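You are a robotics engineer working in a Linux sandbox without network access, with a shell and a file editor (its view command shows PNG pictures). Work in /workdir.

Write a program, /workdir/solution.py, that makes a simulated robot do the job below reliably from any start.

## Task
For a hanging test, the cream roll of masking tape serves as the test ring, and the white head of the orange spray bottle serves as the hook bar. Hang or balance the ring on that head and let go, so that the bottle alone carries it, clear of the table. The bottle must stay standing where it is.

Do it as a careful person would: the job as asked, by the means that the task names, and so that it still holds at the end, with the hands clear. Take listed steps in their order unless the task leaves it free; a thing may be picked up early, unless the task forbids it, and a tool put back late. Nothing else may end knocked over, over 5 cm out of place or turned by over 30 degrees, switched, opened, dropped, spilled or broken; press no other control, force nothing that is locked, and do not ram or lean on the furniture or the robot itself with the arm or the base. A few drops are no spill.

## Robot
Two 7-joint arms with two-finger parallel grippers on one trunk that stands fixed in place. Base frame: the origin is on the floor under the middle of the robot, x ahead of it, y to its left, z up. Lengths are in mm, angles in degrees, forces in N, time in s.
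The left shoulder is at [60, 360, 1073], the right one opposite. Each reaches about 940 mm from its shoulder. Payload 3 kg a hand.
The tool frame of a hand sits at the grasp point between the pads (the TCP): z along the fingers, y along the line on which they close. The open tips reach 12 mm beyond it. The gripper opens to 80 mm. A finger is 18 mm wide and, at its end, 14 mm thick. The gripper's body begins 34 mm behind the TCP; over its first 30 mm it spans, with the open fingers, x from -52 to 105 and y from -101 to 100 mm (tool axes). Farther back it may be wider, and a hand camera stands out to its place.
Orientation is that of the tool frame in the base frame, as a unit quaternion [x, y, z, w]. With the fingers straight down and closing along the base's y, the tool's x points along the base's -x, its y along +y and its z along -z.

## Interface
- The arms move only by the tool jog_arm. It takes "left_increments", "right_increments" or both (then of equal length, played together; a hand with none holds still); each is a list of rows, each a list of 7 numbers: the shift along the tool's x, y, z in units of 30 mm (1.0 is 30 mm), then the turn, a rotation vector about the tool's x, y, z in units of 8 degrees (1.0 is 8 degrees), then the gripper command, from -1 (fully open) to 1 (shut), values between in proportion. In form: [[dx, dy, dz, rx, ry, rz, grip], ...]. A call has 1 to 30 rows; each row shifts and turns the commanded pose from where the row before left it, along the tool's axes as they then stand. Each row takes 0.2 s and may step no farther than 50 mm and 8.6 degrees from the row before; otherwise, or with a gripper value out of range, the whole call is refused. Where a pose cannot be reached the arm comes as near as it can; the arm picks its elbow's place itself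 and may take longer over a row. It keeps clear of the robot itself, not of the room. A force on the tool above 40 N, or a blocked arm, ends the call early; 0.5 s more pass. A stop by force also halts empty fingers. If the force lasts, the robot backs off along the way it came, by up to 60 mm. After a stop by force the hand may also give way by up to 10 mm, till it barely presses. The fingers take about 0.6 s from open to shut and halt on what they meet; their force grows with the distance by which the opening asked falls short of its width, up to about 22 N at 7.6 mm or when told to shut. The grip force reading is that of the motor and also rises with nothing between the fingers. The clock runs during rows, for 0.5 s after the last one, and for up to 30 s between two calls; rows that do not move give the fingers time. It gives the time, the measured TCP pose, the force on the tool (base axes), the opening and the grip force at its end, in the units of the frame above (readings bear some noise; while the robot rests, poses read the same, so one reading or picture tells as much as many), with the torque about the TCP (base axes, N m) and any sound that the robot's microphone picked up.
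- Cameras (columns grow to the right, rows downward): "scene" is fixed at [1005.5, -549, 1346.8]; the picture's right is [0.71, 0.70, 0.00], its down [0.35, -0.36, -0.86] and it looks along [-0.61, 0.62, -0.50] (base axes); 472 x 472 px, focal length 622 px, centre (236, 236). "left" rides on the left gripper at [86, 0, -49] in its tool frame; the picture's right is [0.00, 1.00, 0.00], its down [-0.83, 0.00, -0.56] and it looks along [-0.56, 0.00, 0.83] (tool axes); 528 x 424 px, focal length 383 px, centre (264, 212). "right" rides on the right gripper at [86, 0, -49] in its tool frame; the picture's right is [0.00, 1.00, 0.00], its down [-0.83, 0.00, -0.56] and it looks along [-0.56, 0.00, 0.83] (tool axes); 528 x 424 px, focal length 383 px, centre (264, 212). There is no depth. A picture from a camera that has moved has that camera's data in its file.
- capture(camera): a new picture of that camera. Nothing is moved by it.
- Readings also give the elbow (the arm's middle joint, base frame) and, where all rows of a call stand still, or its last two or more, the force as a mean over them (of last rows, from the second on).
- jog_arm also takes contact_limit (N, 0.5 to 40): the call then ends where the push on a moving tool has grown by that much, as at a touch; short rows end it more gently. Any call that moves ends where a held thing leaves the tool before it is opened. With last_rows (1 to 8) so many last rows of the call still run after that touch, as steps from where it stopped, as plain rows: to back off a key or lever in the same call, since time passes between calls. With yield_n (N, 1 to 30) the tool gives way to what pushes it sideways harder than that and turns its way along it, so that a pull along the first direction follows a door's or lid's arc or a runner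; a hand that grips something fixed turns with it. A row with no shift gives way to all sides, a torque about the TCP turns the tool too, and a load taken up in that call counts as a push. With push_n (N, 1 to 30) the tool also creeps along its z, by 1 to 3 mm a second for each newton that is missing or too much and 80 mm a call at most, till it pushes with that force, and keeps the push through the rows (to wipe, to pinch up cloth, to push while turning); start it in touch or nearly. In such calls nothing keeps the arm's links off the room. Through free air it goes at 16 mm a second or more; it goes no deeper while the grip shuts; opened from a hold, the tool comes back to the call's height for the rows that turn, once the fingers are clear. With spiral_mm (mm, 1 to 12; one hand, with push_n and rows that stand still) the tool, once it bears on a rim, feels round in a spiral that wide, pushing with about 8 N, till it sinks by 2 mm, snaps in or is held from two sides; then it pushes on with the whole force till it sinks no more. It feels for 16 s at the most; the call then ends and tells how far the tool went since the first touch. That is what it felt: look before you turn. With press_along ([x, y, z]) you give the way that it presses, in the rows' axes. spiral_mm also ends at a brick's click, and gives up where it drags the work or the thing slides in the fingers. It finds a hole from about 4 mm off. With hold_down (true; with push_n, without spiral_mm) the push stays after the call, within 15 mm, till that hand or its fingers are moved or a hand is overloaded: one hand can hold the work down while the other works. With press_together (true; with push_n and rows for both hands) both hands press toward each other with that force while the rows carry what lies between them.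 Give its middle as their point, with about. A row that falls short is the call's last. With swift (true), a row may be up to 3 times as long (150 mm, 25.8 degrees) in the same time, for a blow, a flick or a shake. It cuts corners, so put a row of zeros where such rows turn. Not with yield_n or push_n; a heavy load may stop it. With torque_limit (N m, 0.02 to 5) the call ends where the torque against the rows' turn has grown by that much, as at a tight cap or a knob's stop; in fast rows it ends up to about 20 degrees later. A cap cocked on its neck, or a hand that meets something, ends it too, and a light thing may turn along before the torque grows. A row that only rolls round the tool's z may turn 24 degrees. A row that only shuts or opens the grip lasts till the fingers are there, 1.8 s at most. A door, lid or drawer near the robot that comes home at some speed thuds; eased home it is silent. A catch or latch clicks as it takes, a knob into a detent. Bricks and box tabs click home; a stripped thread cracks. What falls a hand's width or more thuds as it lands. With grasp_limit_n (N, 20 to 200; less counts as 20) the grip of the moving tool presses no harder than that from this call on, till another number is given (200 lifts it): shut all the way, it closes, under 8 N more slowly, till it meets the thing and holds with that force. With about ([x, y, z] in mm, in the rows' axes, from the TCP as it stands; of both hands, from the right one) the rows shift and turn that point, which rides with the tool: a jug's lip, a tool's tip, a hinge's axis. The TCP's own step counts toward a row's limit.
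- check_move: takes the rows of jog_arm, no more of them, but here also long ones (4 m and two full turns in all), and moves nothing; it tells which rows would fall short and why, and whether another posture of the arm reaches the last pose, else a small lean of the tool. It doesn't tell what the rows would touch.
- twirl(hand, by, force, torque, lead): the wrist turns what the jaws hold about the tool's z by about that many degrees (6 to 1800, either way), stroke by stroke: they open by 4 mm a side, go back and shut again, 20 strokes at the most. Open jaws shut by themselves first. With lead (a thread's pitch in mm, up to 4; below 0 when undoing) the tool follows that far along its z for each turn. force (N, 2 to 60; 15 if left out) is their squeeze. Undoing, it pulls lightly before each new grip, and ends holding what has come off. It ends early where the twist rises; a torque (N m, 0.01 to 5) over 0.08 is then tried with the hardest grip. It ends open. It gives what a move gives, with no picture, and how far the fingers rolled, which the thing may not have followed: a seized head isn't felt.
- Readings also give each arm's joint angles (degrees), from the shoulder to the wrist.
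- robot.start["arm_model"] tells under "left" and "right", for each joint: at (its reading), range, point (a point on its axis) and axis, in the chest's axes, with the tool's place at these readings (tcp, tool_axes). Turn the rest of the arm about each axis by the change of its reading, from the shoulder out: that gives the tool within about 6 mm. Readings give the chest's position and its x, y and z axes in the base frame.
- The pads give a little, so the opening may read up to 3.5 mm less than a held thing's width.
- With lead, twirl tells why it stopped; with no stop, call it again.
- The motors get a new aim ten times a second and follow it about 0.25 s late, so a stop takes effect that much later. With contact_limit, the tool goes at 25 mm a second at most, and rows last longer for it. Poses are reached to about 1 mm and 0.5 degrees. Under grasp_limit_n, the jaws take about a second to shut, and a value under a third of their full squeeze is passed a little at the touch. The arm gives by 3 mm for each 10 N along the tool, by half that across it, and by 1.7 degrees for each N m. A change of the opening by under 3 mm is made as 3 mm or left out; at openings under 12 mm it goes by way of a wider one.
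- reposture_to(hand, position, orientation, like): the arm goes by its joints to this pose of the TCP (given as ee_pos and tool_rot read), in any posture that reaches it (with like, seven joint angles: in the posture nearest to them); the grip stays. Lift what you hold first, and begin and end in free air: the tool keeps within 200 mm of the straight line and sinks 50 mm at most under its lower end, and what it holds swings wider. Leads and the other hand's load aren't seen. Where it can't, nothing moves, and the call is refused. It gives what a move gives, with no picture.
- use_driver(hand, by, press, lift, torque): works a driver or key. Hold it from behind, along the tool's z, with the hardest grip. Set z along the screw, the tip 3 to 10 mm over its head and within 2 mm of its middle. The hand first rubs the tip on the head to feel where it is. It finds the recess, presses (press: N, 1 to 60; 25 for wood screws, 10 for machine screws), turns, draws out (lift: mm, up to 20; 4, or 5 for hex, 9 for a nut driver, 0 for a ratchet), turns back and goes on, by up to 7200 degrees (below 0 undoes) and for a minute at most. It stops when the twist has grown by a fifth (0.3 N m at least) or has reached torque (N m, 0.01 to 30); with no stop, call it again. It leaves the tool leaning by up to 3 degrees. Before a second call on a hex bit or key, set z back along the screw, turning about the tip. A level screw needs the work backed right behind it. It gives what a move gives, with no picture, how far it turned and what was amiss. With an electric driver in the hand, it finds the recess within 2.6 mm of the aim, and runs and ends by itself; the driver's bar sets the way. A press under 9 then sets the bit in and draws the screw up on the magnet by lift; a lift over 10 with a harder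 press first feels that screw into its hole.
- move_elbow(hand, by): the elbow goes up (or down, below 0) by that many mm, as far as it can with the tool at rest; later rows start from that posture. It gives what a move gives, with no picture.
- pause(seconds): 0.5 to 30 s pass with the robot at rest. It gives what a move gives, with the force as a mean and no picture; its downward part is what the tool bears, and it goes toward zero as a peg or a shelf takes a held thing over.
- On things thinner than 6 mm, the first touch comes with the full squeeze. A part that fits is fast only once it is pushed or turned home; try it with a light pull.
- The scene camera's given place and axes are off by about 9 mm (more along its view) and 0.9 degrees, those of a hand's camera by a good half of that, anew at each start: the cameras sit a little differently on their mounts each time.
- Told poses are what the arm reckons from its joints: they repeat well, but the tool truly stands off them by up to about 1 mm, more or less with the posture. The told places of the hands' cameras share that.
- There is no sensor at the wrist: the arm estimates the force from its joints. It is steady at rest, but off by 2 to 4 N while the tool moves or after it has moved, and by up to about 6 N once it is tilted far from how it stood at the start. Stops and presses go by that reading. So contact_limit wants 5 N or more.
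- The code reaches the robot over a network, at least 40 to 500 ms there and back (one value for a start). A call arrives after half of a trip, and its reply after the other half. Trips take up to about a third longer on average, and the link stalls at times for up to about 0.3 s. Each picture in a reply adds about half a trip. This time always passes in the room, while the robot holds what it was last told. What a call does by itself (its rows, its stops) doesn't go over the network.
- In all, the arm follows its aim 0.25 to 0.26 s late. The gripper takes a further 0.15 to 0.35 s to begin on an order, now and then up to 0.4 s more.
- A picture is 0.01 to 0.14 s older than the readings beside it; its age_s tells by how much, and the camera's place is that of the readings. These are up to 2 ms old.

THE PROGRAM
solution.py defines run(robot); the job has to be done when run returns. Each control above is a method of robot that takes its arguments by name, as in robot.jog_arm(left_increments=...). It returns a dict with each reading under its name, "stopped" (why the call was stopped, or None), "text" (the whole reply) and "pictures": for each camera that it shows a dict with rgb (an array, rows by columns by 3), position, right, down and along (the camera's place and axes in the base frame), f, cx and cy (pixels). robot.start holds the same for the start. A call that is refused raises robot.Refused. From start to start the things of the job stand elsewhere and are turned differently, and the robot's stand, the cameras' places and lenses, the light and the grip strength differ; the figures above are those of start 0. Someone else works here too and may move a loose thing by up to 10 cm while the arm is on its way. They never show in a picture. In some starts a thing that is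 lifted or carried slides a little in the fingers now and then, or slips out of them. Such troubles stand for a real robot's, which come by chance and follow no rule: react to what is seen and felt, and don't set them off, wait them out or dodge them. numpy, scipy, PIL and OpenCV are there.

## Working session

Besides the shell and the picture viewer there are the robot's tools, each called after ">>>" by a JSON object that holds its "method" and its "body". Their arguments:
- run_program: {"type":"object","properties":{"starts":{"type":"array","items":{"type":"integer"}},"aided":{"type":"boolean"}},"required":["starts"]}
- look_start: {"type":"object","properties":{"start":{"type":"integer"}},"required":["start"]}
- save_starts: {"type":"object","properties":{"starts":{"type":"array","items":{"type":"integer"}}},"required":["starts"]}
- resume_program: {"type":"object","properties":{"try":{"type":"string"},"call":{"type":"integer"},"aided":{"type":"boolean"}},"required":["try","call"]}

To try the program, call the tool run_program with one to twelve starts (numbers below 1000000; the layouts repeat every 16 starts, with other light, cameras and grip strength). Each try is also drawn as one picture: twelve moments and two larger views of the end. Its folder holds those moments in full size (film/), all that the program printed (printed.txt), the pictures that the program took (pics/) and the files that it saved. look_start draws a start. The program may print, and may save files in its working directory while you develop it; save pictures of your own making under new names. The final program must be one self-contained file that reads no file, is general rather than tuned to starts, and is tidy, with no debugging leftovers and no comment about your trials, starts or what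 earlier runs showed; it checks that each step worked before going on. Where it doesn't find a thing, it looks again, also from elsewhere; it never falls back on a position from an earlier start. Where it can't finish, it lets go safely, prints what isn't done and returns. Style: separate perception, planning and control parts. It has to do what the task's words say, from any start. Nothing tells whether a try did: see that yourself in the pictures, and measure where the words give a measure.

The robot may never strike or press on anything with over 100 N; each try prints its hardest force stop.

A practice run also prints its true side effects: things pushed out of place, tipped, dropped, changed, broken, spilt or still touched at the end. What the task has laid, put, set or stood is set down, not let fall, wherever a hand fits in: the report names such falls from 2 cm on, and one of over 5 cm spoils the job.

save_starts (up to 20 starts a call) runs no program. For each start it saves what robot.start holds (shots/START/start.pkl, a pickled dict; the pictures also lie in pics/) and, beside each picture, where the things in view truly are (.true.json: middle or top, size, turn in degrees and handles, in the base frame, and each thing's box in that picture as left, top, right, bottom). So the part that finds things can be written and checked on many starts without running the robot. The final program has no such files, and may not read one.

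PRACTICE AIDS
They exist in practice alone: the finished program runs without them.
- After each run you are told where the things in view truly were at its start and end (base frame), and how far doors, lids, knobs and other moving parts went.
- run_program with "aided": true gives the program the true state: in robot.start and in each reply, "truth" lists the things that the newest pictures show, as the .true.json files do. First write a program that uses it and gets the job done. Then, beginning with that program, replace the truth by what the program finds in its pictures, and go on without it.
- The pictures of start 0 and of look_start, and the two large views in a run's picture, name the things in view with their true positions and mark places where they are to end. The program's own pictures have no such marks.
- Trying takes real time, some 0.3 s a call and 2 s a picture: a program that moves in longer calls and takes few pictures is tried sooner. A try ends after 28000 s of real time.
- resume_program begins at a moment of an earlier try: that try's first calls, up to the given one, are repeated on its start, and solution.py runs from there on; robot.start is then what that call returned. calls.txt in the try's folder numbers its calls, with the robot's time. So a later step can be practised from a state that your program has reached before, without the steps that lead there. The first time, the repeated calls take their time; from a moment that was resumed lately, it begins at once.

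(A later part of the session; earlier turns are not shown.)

>>> {"method": "run_program", "body": {"starts": [0], "aided": true}}

```text
start 0: the program ran to its end; ended at 37 s after 31 calls; force stops 0; side effects: none; picture: runs/007_start0/film.png
truly, at the start (base frame, mm): masking tape middle [700.0, 0.0, 762.0], turned -90.0 degrees; small spray bottle middle [685.0, -192.0, 862.0], turned -90.0 degrees; small spray bottle trigger middle [685.0, -161.0, 930.0], turned to -0.0 degrees (shut 0.0, open 20.0)
truly, at the end (base frame, mm): masking tape middle [700.0, 0.0, 762.0], turned -90.0 degrees; small spray bottle middle [685.0, -192.0, 862.0], turned -90.0 degrees; small spray bottle trigger middle [685.0, -161.0, 930.0], turned to -0.0 degrees (shut 0.0, open 20.0)
truly, parts that move: small spray bottle trigger turns from 0 (shut) to 20 (open) degrees: -0 at the start, -0 to -0 on the way, -0 at the end
one
[0. 0. 0.] 1 0 t 24.7 e [-0.2 -0.2 -0.1] [0. 0. 0.] [0.0, 0.6, 1.6] None
[ 0.  0. 10.] 2 2 t 26.2 e [-0.2  0.   0.1] [0. 0. 0.] [-0.4, 0.3, 0.0] None
[-100.    0.    0.] 4 0 t 27.8 e [-0.3 -0.5  0. ] [ 0.   -0.11  0.  ] [1.1, 0.4, 1.2] None
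[100.   0.   0.] 4 2 t 29.7 e [-0.2 -0.1 -0.3] [0. 0. 0.] [0.8, 0.5, 0.3] None
[   0. -100.    0.] 4 3 t 31.8 e [ 0.  -0.4 -0.3] [0. 0. 0.] [0.3, 0.2, 0.5] None
[0. 0. 0.] 1 0 t 32.6 e [ 0.1 -0.4 -0.2] [0. 0. 0.] [0.2, 0.3, 0.4] None
{'stopped': None, 'text': 'every row is in reach', 'every row is in reach': '', 'truth': [{'name': 'masking tape', 'centre': [700.0, 0.0, 762.0], 'size': [112.0, 112.0, 25.0], 'yaw': -90.0, 'tilt': 0, 'foot_top_z': [750.0, 775.0]}, {'name': 'small spray bottle', 'centre': [685.0, -192.0, 862.0], 'size': [99.0, 52.0, 225.0], 'yaw': -90.0, 'tilt': 0, 'foot_top_z': [750.0, 975.0]}, {'name': 'small spray bottle trigger', 'centre': [685.0, -161.0, 930.0], 'handles': [[685.0, -154.0, 925.0]], 'moves': 'turns', 'axis': [-1.0, 0.0, 0.0], 'pivot': [685.0, -165.0, 953.0], 'now': -0.0, 'shut_open': [0.0, 20.0]}], 'pictures': {}}
{'stopped': None, 'text': 'every row is in reach', 'every row is in reach': '', 'truth': [{'name': 'masking tape', 'centre': [700.0, 0.0, 762.0], 'size': [112.0, 112.0, 25.0], 'yaw': -90.0, 'tilt': 0, 'foot_top_z': [750.0, 775.0]}, {'name': 'small spray bottle', 'centre': [685.0, -192.0, 862.0], 'size': [99.0, 52.0, 225.0], 'yaw': -90.0, 'tilt': 0, 'foot_top_z': [750.0, 975.0]}, {'name': 'small spray bottle trigger', 'centre': [685.0, -161.0, 930.0], 'handles': [[685.0, -154.0, 925.0]], 'moves': 'turns', 'axis': [-1.0, 0.0, 0.0], 'pivot': [685.0, -165.0, 953.0], 'now': -0.0, 'shut_open': [0.0, 20.0]}], 'pictures': {}}
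dict_keys(['stopped', 'text', 'taken', 'truth', 'pictures']) taken
time: 36.7
left_ee_pos: [553.2, 138.7, 1158.6]
left_tool_rot: [0.0, 1.0, 0.0, 0.0]
left_wrist_force: [0.1, 0.4, 0.0]
left_wrist_torque: [0.01, 0.05, 0.01]
left_finger_gap: 79.9
left_grasp_force: 0.1
left_joint angles: [19.2, -3.9, 4.8, 110.2, 0.3, 73.7, 23.9]
left_elbow: [114.9, 334.1, 1393.9]
right_ee_pos: [599.6, -250.3, 1150.0]
right_tool_rot: [0.708, 0.706, 0.0, -0.001]
right_wrist_force: [0.3, 0.8, 1.8]
right_wrist_torque: [-0.06, 0.23, 0.13]
right_finger_gap: 79.9
right_grasp_force: 0.1
right_joint angles: [-82.6, -30.4, 79.4, 107.6, 30.4, 80.0, 79.5]
right_elbow: [122.2, -203.9, 1353.1]
chest position: [-0.0, -0.1, 1072.9]
chest axes: [[1.0, 0.0, 0.0], [0.0, 1.0, 0.0], [0.0, 0.0, 1.0]]
```

```bash
cd /workdir; head -32 runs/007_start0/printed.txt
```

```text
[200. 150. -60.] 10 0 t 2.6 e [ 0.1 -0.6 -0.3] [0.   0.11 0.  ] [0.7, -0.1, 1.0] None
[0. 0. 0.] 1 0 t 3.5 e [ 0.2 -0.4 -0.1] [0. 0. 0.] [1.3, 0.5, 1.0] None
[0. 0. 0.] 1 0 t 4.4 e [ 0.2 -0.4 -0.1] [0. 0. 0.] [1.4, 0.4, 1.1] None
[0. 0. 0.] 1 0 t 5.2 e [ 0.2 -0.4 -0.2] [0. 0. 0.] [1.2, 0.3, 1.0] None
[0.5 0.  0. ] 1 1 t 6.3 e [-0.3 -0.4 -0.2] [0. 0. 0.] [1.0, 0.3, 1.1] None
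[0.5 0.  0. ] 1 1 t 7.3 e [-0.3 -0.4  0.1] [0. 0. 0.] [1.2, 0.3, 0.8] None
[0.5 0.  0. ] 1 1 t 8.4 e [-0.8 -0.4  0.1] [0. 0. 0.] [1.3, 0.0, 0.9] None
[-0.5  0.   0. ] 1 1 t 9.5 e [-0.3 -0.4  0.1] [0. 0. 0.] [1.2, -0.1, 0.7] None
[-0.5  0.   0. ] 1 1 t 10.6 e [ 0.2 -0.4  0.1] [0. 0. 0.] [1.3, 0.1, 0.6] None
[1. 0. 0.] 1 1 t 11.6 e [-0.8 -0.4  0.1] [0. 0. 0.] [1.3, 0.2, 0.7] None
[-1.  0.  0.] 1 1 t 12.7 e [ 0.2 -0.4  0.1] [0. 0. 0.] [1.1, 0.1, 0.7] None
[2. 0. 0.] 1 1 t 13.7 e [-0.1 -0.4  0.1] [0. 0. 0.] [1.5, 0.2, 0.2] None
[-2.  0.  0.] 1 1 t 14.8 e [ 0.6 -0.1  0.3] [0. 0. 0.] [1.4, -0.1, 0.4] None
[0.  0.5 0. ] 1 1 t 15.8 e [-0.3 -0.3 -0.2] [0. 0. 0.] [1.2, 0.1, 0.3] None
[0.  0.5 0. ] 1 1 t 16.9 e [-0.4 -0.6  0. ] [0. 0. 0.] [1.5, 0.2, 0.8] None
[0.  0.5 0. ] 1 1 t 18.0 e [ 0.5 -0.4  0. ] [0. 0. 0.] [1.5, 0.1, 1.3] None
[ 0.  -0.5  0. ] 1 1 t 19.0 e [0.5 0.  0.1] [0. 0. 0.] [1.2, 0.0, 1.1] None
[ 0.  -0.5  0. ] 1 1 t 20.1 e [-0.2 -0.1  0.1] [0. 0. 0.] [1.1, 0.1, 0.6] None
[0. 1. 0.] 1 1 t 21.1 e [ 0.5 -0.4 -0.1] [0. 0. 0.] [1.1, 0.1, 0.4] None
[ 0. -1.  0.] 1 1 t 22.2 e [-0.5 -0.2  0.1] [0. 0. 0.] [0.9, -0.2, 0.4] None
[  0.   0. -10.] 5 0 t 23.9 e [-0.2 -0.2 -0.4] [0. 0. 0.] [0.2, 0.5, 1.5] None
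[0. 0. 0.] 1 0 t 24.7 e [-0.2 -0.2 -0.1] [0. 0. 0.] [0.0, 0.6, 1.6] None
[ 0.  0. 10.] 2 2 t 26.2 e [-0.2  0.   0.1] [0. 0. 0.] [-0.4, 0.3, 0.0] None
[-100.    0.    0.] 4 0 t 27.8 e [-0.3 -0.5  0. ] [ 0.   -0.11  0.  ] [1.1, 0.4, 1.2] None
[100.   0.   0.] 4 2 t 29.7 e [-0.2 -0.1 -0.3] [0. 0. 0.] [0.8, 0.5, 0.3] None
[   0. -100.    0.] 4 3 t 31.8 e [ 0.  -0.4 -0.3] [0. 0. 0.] [0.3, 0.2, 0.5] None
[0. 0. 0.] 1 0 t 32.6 e [ 0.1 -0.4 -0.2] [0. 0. 0.] [0.2, 0.3, 0.4] None
{'stopped': None, 'text': 'every row is in reach', 'every row is in reach': '', 'truth': [{'name': 'masking tape', 'centre': [700.0, 0.0, 762.0], 'size': [112.0, 112.0, 25.0], 'yaw': -90.0, 'tilt': 0, 'foot_top_z': [750.0, 775.0]}, {'name': 'small spray bottle', 'centre': [685.0, -192.0, 862.0], 'size': [99.0, 52.0, 225.0], 'yaw': -90.0, 'tilt': 0, 'foot_top_z': [750.0, 975.0]}, {'name': 'small spray bottle trigger', 'centre': [685.0, -161.0, 930.0], 'handles': [[685.0, -154.0, 925.0]], 'moves': 'turns', 'axis': [-1.0, 0.0, 0.0], 'pivot': [685.0, -165.0, 953.0], 'now': -0.0, 'shut_open': [0.0, 20.0]}], 'pictures': {}}
{'stopped': None, 'text': 'every row is in reach', 'every row is in reach': '', 'truth': [{'name': 'masking tape', 'centre': [700.0, 0.0, 762.0], 'size': [112.0, 112.0, 25.0], 'yaw': -90.0, 'tilt': 0, 'foot_top_z': [750.0, 775.0]}, {'name': 'small spray bottle', 'centre': [685.0, -192.0, 862.0], 'size': [99.0, 52.0, 225.0], 'yaw': -90.0, 'tilt': 0, 'foot_top_z': [750.0, 975.0]}, {'name': 'small spray bottle trigger', 'centre': [685.0, -161.0, 930.0], 'handles': [[685.0, -154.0, 925.0]], 'moves': 'turns', 'axis': [-1.0, 0.0, 0.0], 'pivot': [685.0, -165.0, 953.0], 'now': -0.0, 'shut_open': [0.0, 20.0]}], 'pictures': {}}
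dict_keys(['stopped', 'text', 'taken', 'truth', 'pictures']) taken
time: 36.7
left_ee_pos: [553.2, 138.7, 1158.6]
```

```bash
cd /workdir; mkdir -p src; cat > src/00_head.py <<'E'
"""Balance the roll of masking tape on the head of the spray bottle.

One hand takes the roll by its wall and lays it level across the head, so that
it bridges from the back of the head to the nozzle. The camera of the other
hand sees roll and bottle in one picture and guides the last millimetres.

Lengths are in mm, angles in degrees, poses in the robot's base frame.
"""
import itertools
from dataclasses import dataclass, field, replace
from functools import cached_property

import cv2
import numpy as np
from scipy.optimize import minimize
from scipy.spatial.distance import cdist
from scipy.spatial.transform import Rotation

HANDS = ("left", "right")
UP = np.array([0.0, 0.0, 1.0])

# The roll. Its frame sits in its middle, with z along its axis.
RING_OUTER, RING_INNER, RING_HEIGHT = 56.0, 38.0, 25.0
RING_WALL = RING_OUTER - RING_INNER

# The bottle. Its frame sits under its neck on the table, with x toward the nozzle.
BOTTLE_HEIGHT = 226.0
SEAT = np.array([15.5, 0.0, 221.5 + RING_HEIGHT / 2])  # middle of the balanced roll


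# ---------------------------------------------------------------- geometry

def unit(vector):
    return np.asarray(vector, float) / np.linalg.norm(vector, axis=-1, keepdims=True)


def heading(angle):
    """Level unit vector at this angle from the x axis."""
    return np.array([np.cos(np.radians(angle)), np.sin(np.radians(angle)), 0.0])


def azimuth(vector):
    return float(np.degrees(np.arctan2(vector[1], vector[0])))


def angle_between(a, b):
    return float(np.degrees(np.arccos(np.clip(unit(a) @ unit(b), -1.0, 1.0))))


def turn(vector):
    """Rotation matrix of a rotation vector in degrees."""
    return Rotation.from_rotvec(vector, degrees=True).as_matrix()


def turn_onto(a, b):
    """The smallest rotation that takes direction a to direction b."""
    return Rotation.align_vectors([b], [a])[0].as_matrix()


@dataclass(frozen=True, eq=False)
class Pose:
    position: np.ndarray
    axes: np.ndarray = field(default_factory=lambda: np.eye(3))

    def __matmul__(self, other):
        return Pose(self.place(other.position), self.axes @ other.axes)

    def place(self, points):
        """Points given in this frame, in the base frame."""
        return np.asarray(points) @ self.axes.T + self.position

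    def local(self, points):
        """Points given in the base frame, in this frame."""
        return (np.asarray(points) - self.position) @ self.axes

    def inverse(self):
        return Pose(self.local(np.zeros(3)), self.axes.T)

    def shifted(self, by):
        return Pose(self.position + by, self.axes)

    def turn_to(self, other):
        """Rotation vector in degrees, in this frame's axes, that leads to the other's axes."""
        return Rotation.from_matrix(self.axes.T @ other.axes).as_rotvec(degrees=True)

    @property
    def yaw(self):
        return azimuth(self.axes[:, 0])

    @property
    def tilt(self):
        return angle_between(self.axes[:, 2], UP)


E
cat > src/20_plan.py <<'E'
# ---------------------------------------------------------------- planning

GRASP_RADIUS = (RING_OUTER + RING_INNER) / 2
GRASP_HEIGHT = 7.0  # of the TCP over the roll's middle: the tips stay above its underside
GRASP_LEANS = (0, -10, 10, -20, 20, 27, 34)  # about the closing line; above 0 the camera rises
STANDOFF = 105.0    # from here the grasping hand's camera sees all of the roll
HOVER = 25.0        # over the seat, before the roll is lined up

CAMERA = Pose(np.array([86.0, 0.0, -49.0]),
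              np.column_stack([[0.0, 1.0, 0.0], unit([-0.827, 0.0, -0.562]), unit([-0.562, 0.0, 0.827])]))


def box_points(xs, ys, zs, spacing=26.0):
    """Points spread over the faces of a box."""
    ticks = [np.linspace(low, high, int(np.ceil((high - low) / spacing)) + 1) for low, high in (xs, ys, zs)]
    points = np.array(list(itertools.product(*ticks)))
    return points[np.any((points == points.min(0)) | (points == points.max(0)), axis=1)]


PALM = np.vstack([box_points((-32, 32), (-101, 101), (-100, -34)),
                  box_points((-52, 105), (-26, 26), (-85, -34)),
                  box_points((-45, 45), (-45, 45), (-200, -100), 45.0)])


def finger_points(gap):
    half = gap / 2 + 14.0
    return box_points((-9, 9), (-half, half), (-34, 12))


def ring_points():
    rim = np.array([RING_OUTER * heading(angle) for angle in range(0, 360, 20)])
    return np.vstack([rim + side * RING_HEIGHT / 2 * UP for side in (-1, 1)])


def room_clearance(points, bottle):
    """Distances from these points to the table and to an upright cylinder round the bottle."""
    local = bottle.local(points)
    beside = np.hypot(local[..., 0] - 8.0, local[..., 1]) - 51.0
    above = local[..., 2] - BOTTLE_HEIGHT
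    outside = np.hypot(np.maximum(beside, 0.0), np.maximum(above, 0.0))
    return local[..., 2].min(), (outside + np.minimum(np.maximum(beside, above), 0.0)).min()


class Kinematics:
    """Forward and inverse kinematics of one arm, for many postures at once."""

    LIMIT_MARGIN = 10.0
    LEAST_ELBOW = 46.0  # a straighter elbow leaves no reach for corrections
    REST = np.array([10.0, 20.0, 0.0, 100.0, 0.0, 60.0, 0.0])

    def __init__(self, start, hand):
        model = start["arm_model"][hand]
        chest = Pose(np.array(start["chest position"]), np.array(start["chest axes"]).T)
        self.at = np.array(model["at"])
        self.points = chest.place(model["point"])
        self.axes = unit(np.array(model["axis"]) @ chest.axes.T)
        tool_axes = Rotation.from_matrix(np.array(model["tool_axes"]).T).as_matrix()
        self.tool = chest @ Pose(np.array(model["tcp"]), tool_axes)
        self.low, self.high = (np.array(model["range"]) + [self.LIMIT_MARGIN, -self.LIMIT_MARGIN]).T
        self.low[3] = max(self.low[3], self.LEAST_ELBOW)
        self.shoulder = self.points[0]

    def forward(self, joints):
        """For rows of joint angles: TCP positions, tool axes, and each joint's point and axis."""
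        spin, shift = np.tile(np.eye(3), (len(joints), 1, 1)), np.zeros((len(joints), 3))
        points, axes = [], []
        for angle, point, axis in zip((joints - self.at).T, self.points, self.axes):
            points.append(spin @ point + shift)
            axes.append(spin @ axis)
            spin = spin @ turn(angle[:, None] * axis)
            shift = points[-1] - spin @ point
        return spin @ self.tool.position + shift, spin @ self.tool.axes, np.stack(points, 1), np.stack(axes, 1)

    def solve(self, poses):
        """Elbow-up joint angles for each pose, and which poses are well within reach."""
        positions, frames = np.array([p.position for p in poses]), np.array([p.axes for p in poses])
        joints = np.tile(self.REST, (len(poses), 1))
        lever = 200.0
        for step in range(45):
            position, frame, points, axes = self.forward(joints)
            twist = Rotation.from_matrix(frames @ frame.transpose(0, 2, 1)).as_rotvec()
            if step == 0:
                joints[:, 6] += np.degrees(np.sum(twist * axes[:, 6], axis=1))
                continue
            error = np.hstack([positions - position, lever * twist])
            jacobian = np.dstack([np.cross(axes, position[:, None] - points), lever * axes])
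            pull = np.radians(self.REST - joints) * [0, 0, 0.3, 0, 0.1, 0, 0] * (step < 30)
            wanted = error - np.einsum("nji,nj->ni", jacobian, pull)
            damped = jacobian.transpose(0, 2, 1) @ jacobian + 200.0 * np.eye(6)
            change = np.degrees(pull + (jacobian @ np.linalg.solve(damped, wanted[..., None]))[..., 0])
            joints += change / np.maximum(1.0, np.abs(change).max(axis=1, keepdims=True) / 15.0)
            joints[:, :6] = np.clip(joints[:, :6], self.low[:6], self.high[:6])
        middle = (self.low[6] + self.high[6]) / 2
        joints[:, 6] = (joints[:, 6] - middle + 180.0) % 360.0 - 180.0 + middle
        reached = np.linalg.norm(error, axis=1) < 0.5
        return joints, reached & (joints[:, 6] > self.low[6]) & (joints[:, 6] < self.high[6])

    def strain(self, joints):
        """Cost of postures: it grows near the joints' limits and away from the resting posture."""
        room = np.minimum(joints - self.low, self.high - joints)
        near_limit = np.sum(np.maximum(0.0, 1.0 - room / 25.0) ** 2, axis=-1)
        return near_limit + np.sum((np.abs(joints - self.REST) / 150.0) ** 2 * [1, 0, 2, 0, 2, 1, 0.4], axis=-1)

    def outline(self, joints):
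        """Spheres (centres, radii) that cover the arm and its hand in one posture."""
        position, frame, points, _ = (item[0] for item in self.forward(np.array([joints], float)))
        links = [np.linspace(points[a], points[b], 5) for a, b in ((1, 3), (3, 5))]
        links.append(Pose(position, frame).place([[0, 0, -240], [0, 0, -170]]))
        hand = Pose(position, frame).place(np.vstack([PALM, finger_points(80.0)]))
        links = np.vstack(links)
        return np.vstack([links, hand]), np.r_[np.full(len(links), 65.0), np.full(len(hand), 5.0)]


def arm_clearance(one, other):
    """Distance between two sets of spheres."""
    return np.min(cdist(one[0], other[0]) - one[1][:, None] - other[1])


@dataclass(frozen=True)
class Grasp:
    """A hold on the roll's wall, with one finger inside and one outside."""
    inward: int  # +1 where the tool's y points to the roll's middle, else -1
    lean: float

    def tool_pose(self, middle, side):
        """The tool's pose for a level roll at `middle`, held at the azimuth `side` of its wall."""
        closing = -self.inward * heading(side)
        upright = np.column_stack([np.cross(closing, -UP), closing, -UP])
        return Pose(middle + GRASP_RADIUS * heading(side) + GRASP_HEIGHT * UP,
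                    upright @ turn([0.0, self.lean, 0.0]))


@dataclass(frozen=True)
class Option:
    """A grasp at one place: the side of the wall, and what it costs."""
    grasp: Grasp
    side: float
    cost: float


def grasp_options(kinematics, middle, sides, rise, is_clear):
    """For each kind of grasp, the best reachable side at a roll's place and `rise` above it."""
    kinds = [(Grasp(inward, lean), side) for inward in (1, -1) for lean in GRASP_LEANS for side in sides]
    costs = [is_clear(grasp.tool_pose(middle, side), side) for grasp, side in kinds]
    kinds = [(grasp, side, cost) for (grasp, side), cost in zip(kinds, costs) if cost is not None]
    if not kinds:
        return {}
    poses = [grasp.tool_pose(middle, side) for grasp, side, _ in kinds]
    joints, reached = kinematics.solve(poses + [pose.shifted(rise * UP) for pose in poses])
    strain = kinematics.strain(joints).reshape(2, -1).mean(axis=0)
    best = {}
    for (grasp, side, cost), effort, fits in zip(kinds, strain, reached.reshape(2, -1).all(axis=0)):
        if fits and (grasp not in best or cost + effort < best[grasp].cost):
            best[grasp] = Option(grasp, side, cost + effort)
    return best


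def table_options(kinematics, middle, bottle):
    """Grasps for a roll on the table that keep the hand off the bottle on its way down."""
    hand = np.vstack([PALM, finger_points(50.0)])

    def cost(pose, _side):
        column = np.vstack([pose.place(hand) + height * UP for height in (0.0, STANDOFF / 2, STANDOFF)])
        room = room_clearance(column, bottle)[1]
        return None if room < 15.0 else max(0.0, 1.0 - room / 60.0)

    return grasp_options(kinematics, middle, range(0, 360, 15), STANDOFF, cost)


def seat_options(kinematics, bottle):
    """Grasps for the roll on its seat, with the fingers beside the head."""
    def cost(pose, side):
        off_square = abs(abs((side - bottle.yaw + 180.0) % 360.0 - 180.0) - 90.0)
        return None if room_clearance(pose.place(PALM), bottle)[1] < 8.0 else (off_square / 40.0) ** 2

    sides = [bottle.yaw + flank + swing for flank in (-90, 90) for swing in range(-40, 41, 10)]
    return grasp_options(kinematics, bottle.place(SEAT), sides, HOVER + 15.0, cost)


@dataclass(frozen=True, eq=False)
class Carry:
    """One pick of the roll and where it goes: onto the seat, or to a nearer `spot` on the table."""
    hand: str
    grasp: Grasp
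    pick_side: float
    place_side: float
    cost: float
    spot: np.ndarray = None


def best_carry(picks, places):
    """The cheapest grasp that one hand can use at both places, or None."""
    carries = [Carry(hand, grasp, pick.side, places[hand][grasp].side,
                     pick.cost + places[hand][grasp].cost + (grasp.lean / 20.0) ** 2)
               for hand in HANDS for grasp, pick in picks[hand].items() if grasp in places[hand]]
    return min(carries, key=lambda carry: carry.cost, default=None)


def plan_carry(kinematics, ring, bottle):
    """Straight to the seat if one hand reaches both, else first to a handier spot. None if neither."""
    def on_table(middle):
        return {hand: table_options(kinematics[hand], middle, bottle) for hand in HANDS}

    picks = on_table(ring.position)
    seats = {hand: seat_options(kinematics[hand], bottle) for hand in HANDS}
    direct = best_carry(picks, seats)
    if direct is not None:
        return direct
    toward_robot = unit(np.mean([kinematics[hand].shoulder - ring.position for hand in HANDS], 0) * [1, 1, 0])
    for distance, swing in itertools.product((70.0, 130.0), (0.0, 35.0, -35.0)):
        spot = ring.position + distance * heading(azimuth(toward_robot) + swing)
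        if room_clearance(spot + ring_points(), bottle)[1] < 30.0:
            continue
        places = on_table(spot)
        first = best_carry(picks, places)
        if first is not None and best_carry(places, seats) is not None:
            return replace(first, spot=spot)
    return None


def camera_pose(target, side, pitch, distance, roll):
    """The tool's pose that has its camera look at `target` from the azimuth `side`, `pitch` above level."""
    along = -(heading(side) * np.cos(np.radians(pitch)) + UP * np.sin(np.radians(pitch)))
    right = heading(side - 90.0)
    axes = np.column_stack([right, np.cross(along, right), along]) @ turn([0.0, 0.0, roll])
    return Pose(target - distance * along, axes) @ CAMERA.inverse()


def plan_view(kinematics, target, choices, bottle, obstacles):
    """The cheapest clear camera pose. Choices are (cost, side, pitch, distance); None if none fits."""
    hand = np.vstack([PALM, finger_points(80.0)])
    choices = [(cost, camera_pose(target, *view, roll)) for cost, *view in choices for roll in range(-90, 91, 30)]
    joints, reached = kinematics.solve([pose for _, pose in choices])
    costs = np.array([cost for cost, _ in choices]) + kinematics.strain(joints)
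    for index in np.argsort(costs):
        pose = choices[index][1]
        if (reached[index] and min(room_clearance(pose.place(hand), bottle)) > 60.0
                and all(arm_clearance(kinematics.outline(joints[index]), other) > 45.0 for other in obstacles)):
            return pose
    return None


def seat_views(bottle):
    """Views of the seat; those along the head show best how the roll lies across it."""
    return [((swing / 18.0) ** 2 + ((pitch - 36.0) / 20.0) ** 2 + (distance - 270.0) / 80.0 + (end != 0) * 0.5,
             bottle.yaw + end + swing, pitch, distance)
            for end in (0, 180) for swing in (0, -10, 10, -20, 20, -32, 32, -45, 45, -65, 65, -90, 90)
            for pitch in (28.0, 38.0) for distance in (270.0, 320.0, 380.0)]


def overhead_views(kinematics, target):
    """Views down on a place on the table, from the arm's own side."""
    side = azimuth(kinematics.shoulder - target)
    return [((swing / 45.0) ** 2 + ((pitch - 60.0) / 20.0) ** 2 + abs(distance - 400.0) / 150.0,
             side + swing, pitch, distance)
            for swing in (0, -30, 30) for pitch in (35.0, 45.0, 60.0) for distance in (330.0, 400.0, 480.0, 600.0)]


def rest_pose(kinematics):
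    """Drawn back in front of the shoulder, fingers down."""
    return Pose(kinematics.shoulder + [400.0, 0.0, 90.0], np.diag([-1.0, 1.0, -1.0]))


def straight_path(start, goal, step):
    """Poses on the straight line from `start` (left out) to `goal`."""
    twist = start.turn_to(goal)
    count = int(max(1, np.ceil(np.linalg.norm(goal.position - start.position) / step),
                    np.ceil(np.linalg.norm(twist) / 7.0)))
    return [Pose(start.position + share * (goal.position - start.position), start.axes @ turn(share * twist))
            for share in np.linspace(0.0, 1.0, count + 1)[1:]]


def plan_path(kinematics, joints, start, goal, body, bottle, obstacles):
    """Poses that lead to `goal` with the points `body` (tool frame) clear of the room; None if none do.

    The way goes by the joints, so that it stays in reach: straight, or over raised copies of its ends.
    """
    def lifted(pose, height):
        inward = unit((kinematics.shoulder - pose.position) * [1, 1, 0])
        raised = pose.shifted(max(0.0, height - pose.place(body)[:, 2].min()) * UP)
        solutions, reached = kinematics.solve([raised.shifted(inward * back) for back in (0, 20, 50, 100)])
        return [solutions[np.argmax(reached)]] if reached.any() else []

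    def sweep(postures):
        pieces = []
        for first, second in zip(postures, postures[1:]):
            position, frame, _, _ = kinematics.forward(np.linspace(first, second, 13))
            spin = Rotation.from_matrix(frame[:-1].transpose(0, 2, 1) @ frame[1:]).magnitude()
            count = 12 * max(np.linalg.norm(np.diff(position, axis=0), axis=1).max() / 30.0,
                             np.degrees(spin.max()) / 7.0)
            pieces.append(np.linspace(first, second, int(count) + 2)[1:])
        return np.vstack(pieces)

    def clearances(pose):
        return np.array(room_clearance(pose.place(body), bottle))

    last = kinematics.solve([goal])[0][0]
    needed = np.minimum([30.0, 30.0], np.minimum(clearances(start), clearances(goal)) - 4.0)
    top = bottle.position[2] + BOTTLE_HEIGHT
    rest = [kinematics.solve([rest_pose(kinematics)])[0][0]]
    routes = [[]]
    for height in (top + 45.0, top + 110.0):
        early, late = lifted(start, height), lifted(goal, height)
        routes += [late, early, early + late]
    routes.append(early + rest + late)
    for route in routes:
        postures = sweep([np.array(joints)] + route + [last])
        poses = [Pose(*pair) for pair in zip(*kinematics.forward(postures)[:2])]
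        if (all(np.all(clearances(pose) >= needed) for pose in poses)
                and all(arm_clearance(kinematics.outline(posture), other) > 20.0
                        for posture in postures for other in obstacles)):
            return poses[:-1] + [goal]
    return None


E
cat > dev/tplan.py <<'E'
import pickle,json,time,sys
exec(open('src/00_head.py').read()+open('src/20_plan.py').read())
for s in range(16):
    d=pickle.load(open(f'shots/{s}/start.pkl','rb'))
    T={t['name']:t for c in ['scene','right','left'] for t in json.load(open(f'shots/{s}/pics/000_{c}.true.json'))['things']}
    K={h:Kinematics(d,h) for h in HANDS}
    b=T['small spray bottle']['centre']; bottle=Pose(np.array([b[0],b[1]-8,750.]),turn([0,0,90.]))
    ring=Pose(np.array(T['masking tape']['centre'])+[0,0,.5])
    t0=time.time(); c=plan_carry(K,ring,bottle); t1=time.time()
    print(s,ring.position,c,round(t1-t0,1))
    if c and c.spot is not None: c=plan_carry(K,Pose(c.spot),bottle); print('   then',c)
    if c:
        q=K[c.hand].solve([c.grasp.tool_pose(ring.position,c.pick_side),c.grasp.tool_pose(bottle.place(SEAT),c.place_side)])[0]; print('    ',np.round(q[0]),np.round(q[1]))
        o=[h for h in HANDS if h!=c.hand][0]; t0=time.time()
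        v=plan_view(K[o],bottle.place([10,0,170]),seat_views(bottle),bottle,[K[c.hand].outline(q[1])])
        if v: 
            cam=bottle.local((v@CAMERA).position)-[10,0,170]; print('     view',round(azimuth(cam)),round(90-angle_between(cam,UP)),round(np.linalg.norm(cam)),np.round(K[o].solve([v])[0][0]),round(time.time()-t0,1))
        else: print('     NO VIEW')
E
python3 dev/tplan.py
```

```text
0 [700.    0.  762.5] Carry(hand='right', grasp=Grasp(inward=-1, lean=0), pick_side=120, place_side=180.0, cost=np.float64(0.1257953276978685), spot=None) 0.9
     [33. 57.  0. 76. -0. 47.  3.] [ 17.  14.   0. 112.  -0.  54. -73.]
     view 0 28 270 [ 24.  31.   5.  84.  27.  54. -75.] 0.4
1 [900.   50.  762.5] None 4.8
2 [800.  150.  762.5] Carry(hand='left', grasp=Grasp(inward=1, lean=-10), pick_side=210, place_side=180.0, cost=np.float64(0.6882185011441653), spot=None) 1.1
     [ 15.  54.   3.  84.   7.  35. -49.] [ 27.  47.   2.  60.   8.  68. -64.]
     view -180 38 270 [  9.  38.   3.  67.  16.  73. -82.] 0.3
3 [850.  100.  762.5] Carry(hand='left', grasp=Grasp(inward=-1, lean=-10), pick_side=120, place_side=60, cost=np.float64(0.5496485588855113), spot=array([780.55415691,  91.20938695, 762.5       ])) 0.8
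   then Carry(hand='right', grasp=Grasp(inward=-1, lean=-20), pick_side=165, place_side=170.0, cost=np.float64(1.5314253889801501), spot=None)
     [ 28.  86.   9.  46.   7.  57. -51.] [ 15.  43.   5.  70.  17.  59. -70.]
     view 0 28 270 [  14.   39.    8.   76.   27.   42. -109.] 0.3
4 [800.  150.  762.5] Carry(hand='left', grasp=Grasp(inward=1, lean=-10), pick_side=210, place_side=180.0, cost=np.float64(0.6883245347433247), spot=None) 0.7
     [ 15.  54.   3.  84.   7.  35. -49.] [ 27.  47.   2.  60.   8.  68. -64.]
     view -180 38 270 [  9.  38.   3.  66.  16.  73. -82.] 0.4
5 [750.   50.  762.5] Carry(hand='right', grasp=Grasp(inward=-1, lean=-10), pick_side=150, place_side=180.0, cost=np.float64(0.42538275123639624), spot=None) 0.7
     [ 32.  62.   2.  69.   4.  40. -31.] [ 16.  23.   2.  99.  11.  55. -78.]
     view 0 28 270 [ 19.  36.   6.  76.  26.  60. -78.] 0.4
6 [750.  100.  762.5] Carry(hand='left', grasp=Grasp(inward=1, lean=-10), pick_side=210, place_side=180.0, cost=np.float64(0.44482173471719827), spot=None) 0.7
     [ 20.  49.   3.  93.   7.  30. -44.] [ 32.  42.   2.  69.   8.  63. -60.]
     view -180 38 270 [  6.  25.   3.  87.  18.  67. -88.] 0.4
7 [750.  200.  762.5] Carry(hand='left', grasp=Grasp(inward=1, lean=0), pick_side=210, place_side=180.0, cost=np.float64(0.1357737532852462), spot=None) 0.5
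     [ 16.  47.   0.  96.  -0.  38. -44.] [ 29.  34.   0.  81.  -0.  65. -61.]
     view -180 28 270 [  9.  28.   5.  88.  29.  61. -90.] 0.3
8 [750.  100.  762.5] Carry(hand='left', grasp=Grasp(inward=1, lean=-10), pick_side=210, place_side=180.0, cost=np.float64(0.44477223300384694), spot=None) 0.7
     [ 20.  49.   3.  93.   7.  30. -44.] [ 32.  42.   2.  69.   8.  63. -60.]
     view -180 38 270 [  6.  25.   3.  87.  18.  67. -88.] 0.3
9 [700.  150.  762.5] Carry(hand='left', grasp=Grasp(inward=1, lean=0), pick_side=210, place_side=180.0, cost=np.float64(0.1364329582258445), spot=None) 0.5
     [ 21.  42.   0. 104.  -0.  34. -39.] [ 34.  31.   0.  87.  -0.  63. -56.]
     view -180 28 270 [  3.  32.   5.  80.  30.  84. -69.] 0.3
10 [750.  100.  762.5] Carry(hand='left', grasp=Grasp(inward=1, lean=-10), pick_side=210, place_side=180.0, cost=np.float64(0.44402968666230036), spot=None) 0.8
     [ 20.  49.   3.  93.   7.  30. -44.] [ 32.  42.   2.  69.   8.  63. -60.]
     view -180 38 270 [  6.  25.   3.  87.  18.  67. -88.] 0.4
11 [850.    0.  762.5] Carry(hand='right', grasp=Grasp(inward=-1, lean=27), pick_side=240, place_side=190.0, cost=np.float64(3.670635881842572), spot=None) 0.9
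     [  30.   74.   -9.   49.  -21.   44. -108.] [ 23.  45.  -6.  65. -23.  76. -74.]
     view 0 28 380 [  14.   37.    7.   72.   26.   47. -106.] 0.5
12 [750.   50.  762.5] Carry(hand='right', grasp=Grasp(inward=-1, lean=-10), pick_side=150, place_side=180.0, cost=np.float64(0.42522996797766366), spot=None) 1.1
     [ 32.  62.   2.  69.   4.  40. -31.] [ 16.  23.   2.  99.  11.  55. -78.]
     view 0 28 270 [ 19.  36.   6.  76.  26.  60. -78.] 0.6
13 [700.   50.  762.5] Carry(hand='right', grasp=Grasp(inward=-1, lean=0), pick_side=135, place_side=180.0, cost=np.float64(0.12572082277913624), spot=None) 0.8
     [36. 60.  0. 69. -0. 50. -9.] [ 21.  17.   0. 108.  -0.  55. -69.]
     view 0 28 270 [ 21.  26.   5.  91.  28.  54. -80.] 0.3
14 [850.   50.  762.5] Carry(hand='left', grasp=Grasp(inward=-1, lean=-20), pick_side=105, place_side=60, cost=np.float64(1.3063609605722468), spot=array([780.13929195,  45.58621815, 762.5       ])) 1.5
   then Carry(hand='right', grasp=Grasp(inward=-1, lean=-10), pick_side=165, place_side=180.0, cost=np.float64(0.627063492851464), spot=None)
     [ 27.  83.   4.  46.   3.  65. -49.] [ 14.  43.   2.  67.   9.  67. -78.]
     view 0 28 270 [  18.   43.    8.   70.   24.   42. -104.] 0.6
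15 [700.   50.  762.5] Carry(hand='right', grasp=Grasp(inward=-1, lean=0), pick_side=135, place_side=180.0, cost=np.float64(0.12581373319794076), spot=None) 0.9
     [36. 60.  0. 69. -0. 50. -9.] [ 21.  17.   0. 108.  -0.  55. -69.]
     view 0 28 270 [ 21.  26.   5.  91.  28.  54. -80.] 0.4
```

```bash
cd /workdir; python3 - <<'E'
s=open('src/20_plan.py').read()
a=s.index("@dataclass(frozen=True)\nclass Grasp"); b=s.index("def camera_pose")
new='''def leaning_pose(position, closing, lean):
    """Fingers down, closing along the azimuth `closing`, then leant about that line."""
    upright = np.column_stack([np.cross(heading(closing), -UP), heading(closing), -UP])
    return Pose(position, upright @ turn([0.0, lean, 0.0]))


@dataclass(frozen=True)
class Grasp:
    """A hold on the roll's wall, with one finger inside and one outside."""
    flipped: bool  # whether the tool's y points to the roll's middle
    lean: float

    def tool_pose(self, middle, side):
        """The tool's pose for a level roll at `middle`, held at the azimuth `side` of its wall."""
        position = middle + GRASP_RADIUS * heading(side) + GRASP_HEIGHT * UP
        return leaning_pose(position, side + 180.0 * self.flipped, self.lean)


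def best_sides(kinematics, middle, sides, rise, side_cost):
    """For each grasp, (cost, side) of its best side that is in reach at `middle` and `rise` above it."""
    grasps = [Grasp(flipped, lean) for flipped in (False, True) for lean in GRASP_LEANS]
    options = [(grasp, side, grasp.tool_pose(middle, side)) for grasp in grasps for side in sides]
    poses = [pose for _, _, pose in options]
    effort = kinematics.effort(poses + [pose.shifted(rise * UP) for pose in poses]).reshape(2, -1).mean(axis=0)
    best = {}
    for (grasp, side, pose), cost in zip(options, effort):
        if np.isfinite(cost):
            best[grasp] = min((cost + side_cost(pose, side), side), best.get(grasp, (np.inf, side)))
    return best


def descent_cost(pose, bottle):
    """Cost of the hand's nearness to the bottle as it comes down to `pose`."""
    hand = pose.place(np.vstack([PALM, finger_points(50.0)]))
    room = room_clearance(hand + np.linspace(0.0, STANDOFF, 3)[:, None, None] * UP, bottle)[1]
    return np.inf if room < 18.0 else max(0.0, 1.0 - room / 60.0)


def seat_sides(kinematics, bottle):
    """Grasps for the roll on its seat; the fingers belong beside the head, not over it."""
    def cost(_pose, side):
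        return ((abs(side - bottle.yaw) - 90.0) / 40.0) ** 2

    sides = [bottle.yaw + flank + swing for flank in (-90, 90) for swing in range(-40, 41, 10)]
    return best_sides(kinematics, bottle.place(SEAT), sides, HOVER + 15.0, cost)


@dataclass(frozen=True)
class Carry:
    """How one hand takes the roll from the table to the seat."""
    cost: float
    hand: str
    grasp: Grasp
    pick_side: float
    seat_side: float


def plan_carry(arms, seats, middle, bottle):
    """The cheapest grasp that one hand can use both at `middle` and on the seat, or None."""
    carries = []
    for hand, kinematics in arms.items():
        picks = best_sides(kinematics, middle, range(0, 360, 15), STANDOFF,
                           lambda pose, _side: descent_cost(pose, bottle))
        for grasp in picks.keys() & seats[hand].keys():
            (pick_cost, pick_side), (seat_cost, seat_side) = picks[grasp], seats[hand][grasp]
            cost = pick_cost + seat_cost + (grasp.lean / 15.0) ** 2
            carries.append(Carry(cost, hand, grasp, pick_side, seat_side))
    return min((carry for carry in carries if np.isfinite(carry.cost)), key=lambda carry: carry.cost, default=None)


@dataclass(frozen=True, eq=False)
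class Pull:
    """Shut fingers go into the roll's hole at `start` and draw it over the table by `shift`."""
    cost: float
    hand: str
    start: Pose
    shift: np.ndarray


def plan_pull(arms, middle, spot, bottle):
    """The cheapest way to draw the roll from `middle` to `spot`, or None."""
    if room_clearance(np.linspace(middle, spot, 8)[:, None] + ring_points(), bottle)[1] < 0.0:
        return None
    pulls = []
    for hand, kinematics in arms.items():
        outward = azimuth(middle - kinematics.shoulder)
        for lean, swing, inset in itertools.product(PULL_LEANS, (0, -25, 25, -60, 60), (8.0, 19.0)):
            facing = outward + swing + (90.0 if lean <= 0 else -90.0)
            start = leaning_pose(middle + PULL_HEIGHT * UP - inset * heading(outward + swing), facing, lean)
            end = spot + PULL_HEIGHT * UP + (RING_INNER - 16.0) * unit(spot - middle)
            pulls.append(Pull(inset / 20.0 + (lean / 40.0) ** 2, hand, start, end - start.position))

    def total(pull, effort):
        stops = (pull.start.shifted(share * pull.shift) for share in (0.0, 0.33, 0.67, 1.0))
        return pull.cost + effort + max(descent_cost(pose, bottle) for pose in stops)

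    best = None
    for hand, kinematics in arms.items():
        own = [pull for pull in pulls if pull.hand == hand]
        efforts = kinematics.effort([pull.start for pull in own] + [pull.start.shifted(pull.shift) for pull in own])
        for pull, effort in zip(own, efforts.reshape(2, -1).max(axis=0)):
            if np.isfinite(effort) and total(pull, effort) < (best.cost if best else np.inf):
                best = replace(pull, cost=total(pull, effort))
    return best


def plan_fetch(arms, middle, bottle, is_free):
    """A Carry where one hand can do it at ease, else a Pull to a free spot from which one can, else None."""
    seats = {hand: seat_sides(kinematics, bottle) for hand, kinematics in arms.items()}
    direct = plan_carry(arms, seats, middle, bottle)
    if direct is not None and direct.cost < EASY_CARRY:
        return direct
    best, least = direct, direct.cost if direct else np.inf
    inward = azimuth(np.mean([kinematics.shoulder for kinematics in arms.values()], axis=0) - middle)
    for distance in (70.0, 120.0, 180.0, 260.0):
        for swing in (0.0, 35.0, -35.0, 75.0, -75.0):
            spot = middle + distance * heading(inward + swing)
            pull = plan_pull(arms, middle, spot, bottle) if is_free(spot) else None
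            carry = plan_carry(arms, seats, spot, bottle) if pull else None
            if carry and carry.cost + 1.0 + distance / 200.0 < least:
                best, least = pull, carry.cost + 1.0 + distance / 200.0
        if least < EASY_CARRY + 1.0:
            break
    return best


'''
s=s[:a]+new+s[b:]
s=s.replace("GRASP_LEANS = (0, -10, 10, -20, 20, 27, 34)  # about the closing line; above 0 the camera rises\n",
"GRASP_LEANS = (0, -10, 10, -20, 20)  # about the closing line; above 0 the camera rises\nPULL_LEANS = (0, -15, 15, 25, 35, 42)\nPULL_HEIGHT = 15.0  # of the TCP over the roll's middle, with the tips halfway down the hole\nEASY_CARRY = 2.5    # a dearer carry is worth drawing the roll nearer first\n")
s=s.replace("LIMIT_MARGIN = 10.0\n    LEAST_ELBOW = 46.0  # a straighter elbow leaves no reach for corrections","LIMIT_MARGIN = 4.0\n    LEAST_ELBOW = 34.0  # the arm is stretched at about 27")
a=s.index("    def strain"); b=s.index("    def outline")
s=s[:a]+'''    def effort(self, poses):
        """Cost of reaching each pose: it grows near the joints' limits and is infinite beyond them."""
        joints, reached = self.solve(poses)
        room = np.minimum(joints - self.low, self.high - joints)
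        near_limit = np.sum(2.0 * np.maximum(0.0, 1.0 - room / 30.0) ** 2, axis=1)
        unusual = np.sum(((joints - self.REST) / 150.0) ** 2 * [1, 0, 2, 0, 2, 1, 0.4], axis=1)
        return np.where(reached, near_limit + unusual, np.inf)

'''+s[b:]
a=s.index("    joints, reached = kinematics.solve([pose for _, pose in choices])"); b=s.index("def seat_views")
s=s[:a]+'''    costs = np.array([cost for cost, _ in choices]) + kinematics.effort([pose for _, pose in choices])
    for index in np.argsort(costs)[:np.isfinite(costs).sum()]:
        pose = choices[index][1]
        if min(room_clearance(pose.place(hand), bottle)) > 60.0:
            outline = kinematics.outline(kinematics.solve([pose])[0][0])
            if all(arm_clearance(outline, other) > 45.0 for other in obstacles):
                return pose
    return None


'''+s[b:]
open('src/20_plan.py','w').write(s)
E
cat > dev/tplan.py <<'E'
import pickle,json,time,sys
exec(open('src/00_head.py').read()+open('src/20_plan.py').read())
for s in range(16):
    if s in (4,8,10,12,15): continue
    d=pickle.load(open(f'shots/{s}/start.pkl','rb'))
    T={t['name']:t for c in ['scene','right','left'] for t in json.load(open(f'shots/{s}/pics/000_{c}.true.json'))['things']}
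    K={h:Kinematics(d,h) for h in HANDS}
    b=T['small spray bottle']['centre']; bottle=Pose(np.array([b[0],b[1]-8,750.]),turn([0,0,90.]))
    m=np.array(T['masking tape']['centre'])+[0,0,.5]
    t0=time.time(); c=plan_fetch(K,m,bottle,lambda p:True); t1=time.time()
    if isinstance(c,Pull):
        print(s,m,'PULL',c.hand,round(c.cost,2),np.round(c.start.position-m),np.round(c.start.axes[:,2],2),np.round(c.shift),np.round(K[c.hand].solve([c.start])[0][0]),round(t1-t0,1))
        e=c.start.position+c.shift; m=e-22*unit(c.shift); m[2]=762.5; c=plan_fetch(K,m,bottle,lambda p:True)
    print(s,m,c,round(t1-t0,1))
    if c:
        q=K[c.hand].solve([c.grasp.tool_pose(m,c.pick_side),c.grasp.tool_pose(bottle.place(SEAT),c.seat_side)])[0]; print('    ',np.round(q[0]),np.round(q[1]))
        o=[h for h in HANDS if h!=c.hand][0]; t0=time.time()
        v=plan_view(K[o],bottle.place([10,0,170]),seat_views(bottle),bottle,[K[c.hand].outline(q[1])])
        if v: 
            cam=bottle.local((v@CAMERA).position)-[10,0,170]; print('     view',round(azimuth(cam)),round(90-angle_between(cam,UP)),round(np.linalg.norm(cam)),np.round(K[o].solve([v])[0][0]),round(time.time()-t0,1))
        else: print('     NO VIEW')
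E
python3 dev/tplan.py
```

```text
0 [700.    0.  762.5] Carry(cost=np.float64(0.1257953276978685), hand='right', grasp=Grasp(flipped=False, lean=0), pick_side=120, seat_side=180.0) 0.6
     [33. 57.  0. 76. -0. 47.  3.] [ 17.  14.   0. 112.  -0.  54. -73.]
     view 0 28 270 [ 24.  31.   5.  84.  27.  54. -75.] 0.3
1 [900.   50.  762.5] PULL left 3.53 [-18.   7.  15.] [ 0.63 -0.23 -0.74] [-124.  -15.    0.] [  20.   78.   -0.   52.    1.    8. -180.] 7.0
1 [780.09188031  44.19380931 762.5       ] Carry(cost=np.float64(2.4653350321185874), hand='right', grasp=Grasp(flipped=False, lean=-20), pick_side=135, seat_side=160.0) 7.0
     [ 30.  65.   3.  66.   5.  29. -18.] [ 12.  52.   4.  55.  15.  62. -62.]
     view 0 28 270 [  13.   47.   16.   73.   38.   21. -145.] 0.4
2 [800.  150.  762.5] Carry(cost=np.float64(0.6974973412882421), hand='left', grasp=Grasp(flipped=True, lean=-10), pick_side=210, seat_side=180.0) 0.5
     [ 15.  54.   3.  84.   7.  35. -49.] [ 27.  47.   2.  60.   8.  68. -64.]
     view -180 38 270 [  9.  38.   3.  67.  16.  73. -82.] 0.4
3 [850.  100.  762.5] PULL left 0.89 [-6.  5. 15.] [ 0.19 -0.18 -0.97] [-85. -17.   0.] [ 16.  70.   3.  53.   6.  43. -31.] 1.8
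3 [780.30385017  92.74738092 762.5       ] Carry(cost=np.float64(1.6769616122587672), hand='right', grasp=Grasp(flipped=False, lean=-10), pick_side=165, seat_side=170.0) 1.8
     [ 32.  77.   2.  41.   6.  55. -45.] [ 18.  46.   2.  62.   8.  67. -63.]
     view 0 28 270 [  14.   39.    8.   76.   27.   42. -109.] 0.3
5 [750.   50.  762.5] Carry(cost=np.float64(0.2947608754561807), hand='right', grasp=Grasp(flipped=False, lean=0), pick_side=150, seat_side=180.0) 0.5
     [ 34.  68.   0.  54.  -0.  58. -26.] [ 20.  25.   0.  96.  -0.  59. -70.]
     view 0 28 270 [ 19.  36.   6.  76.  26.  60. -78.] 0.4
6 [750.  100.  762.5] Carry(cost=np.float64(0.3129868673249338), hand='left', grasp=Grasp(flipped=True, lean=0), pick_side=210, seat_side=170.0) 0.5
     [ 24.  52.   0.  85.  -0.  43. -36.] [ 35.  46.   0.  60.  -0.  73. -65.]
     view -180 28 270 [ -2.  44.   6.  60.  27.  93. -69.] 0.4
7 [750.  200.  762.5] Carry(cost=np.float64(0.13577375328524627), hand='left', grasp=Grasp(flipped=True, lean=0), pick_side=210, seat_side=180.0) 0.4
     [ 16.  47.   0.  96.  -0.  38. -44.] [ 29.  34.   0.  81.  -0.  65. -61.]
     view -180 28 270 [  9.  28.   5.  88.  29.  61. -90.] 0.3
9 [700.  150.  762.5] Carry(cost=np.float64(0.13643295822584445), hand='left', grasp=Grasp(flipped=True, lean=0), pick_side=210, seat_side=180.0) 0.4
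     [ 21.  42.   0. 104.  -0.  34. -39.] [ 34.  31.   0.  87.  -0.  63. -56.]
     view -180 28 270 [  3.  32.   5.  80.  30.  84. -69.] 0.3
11 [850.    0.  762.5] PULL left 2.22 [-7.  3. 15.] [ 0.52 -0.24 -0.82] [-85.  -3.   0.] [  25.   73.   -0.   58.    0.   14. -180.] 1.6
11 [779.98315711   0.86069935 762.5       ] Carry(cost=np.float64(0.18469201865058893), hand='right', grasp=Grasp(flipped=False, lean=0), pick_side=165, seat_side=180.0) 1.6
     [ 29.  65.   0.  60.  -0.  55. -46.] [ 14.  42.   0.  68.  -0.  70. -76.]
     view 0 28 270 [ 22.  49.   7.  61.  21.  44. -98.] 0.3
13 [700.   50.  762.5] Carry(cost=np.float64(0.12224170559759319), hand='right', grasp=Grasp(flipped=False, lean=0), pick_side=120, seat_side=180.0) 0.4
     [36. 63.  0. 64. -0. 53.  6.] [ 21.  17.   0. 108.  -0.  55. -69.]
     view 0 28 270 [ 21.  26.   5.  91.  28.  54. -80.] 0.3
14 [850.   50.  762.5] PULL left 1.67 [-18.   7.  15.] [ 0.24 -0.09 -0.97] [-74. -13.   0.] [21. 71.  0. 53. -0. 41.  0.] 2.2
14 [779.86502492  47.92633498 762.5       ] Carry(cost=np.float64(0.6288438360454314), hand='right', grasp=Grasp(flipped=False, lean=0), pick_side=180, seat_side=180.0) 2.2
     [ 31.  71.   0.  49.  -0.  60. -59.] [ 17.  46.   0.  62.  -0.  72. -73.]
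     view 0 28 270 [  18.   43.    8.   70.   24.   42. -104.] 0.3
```

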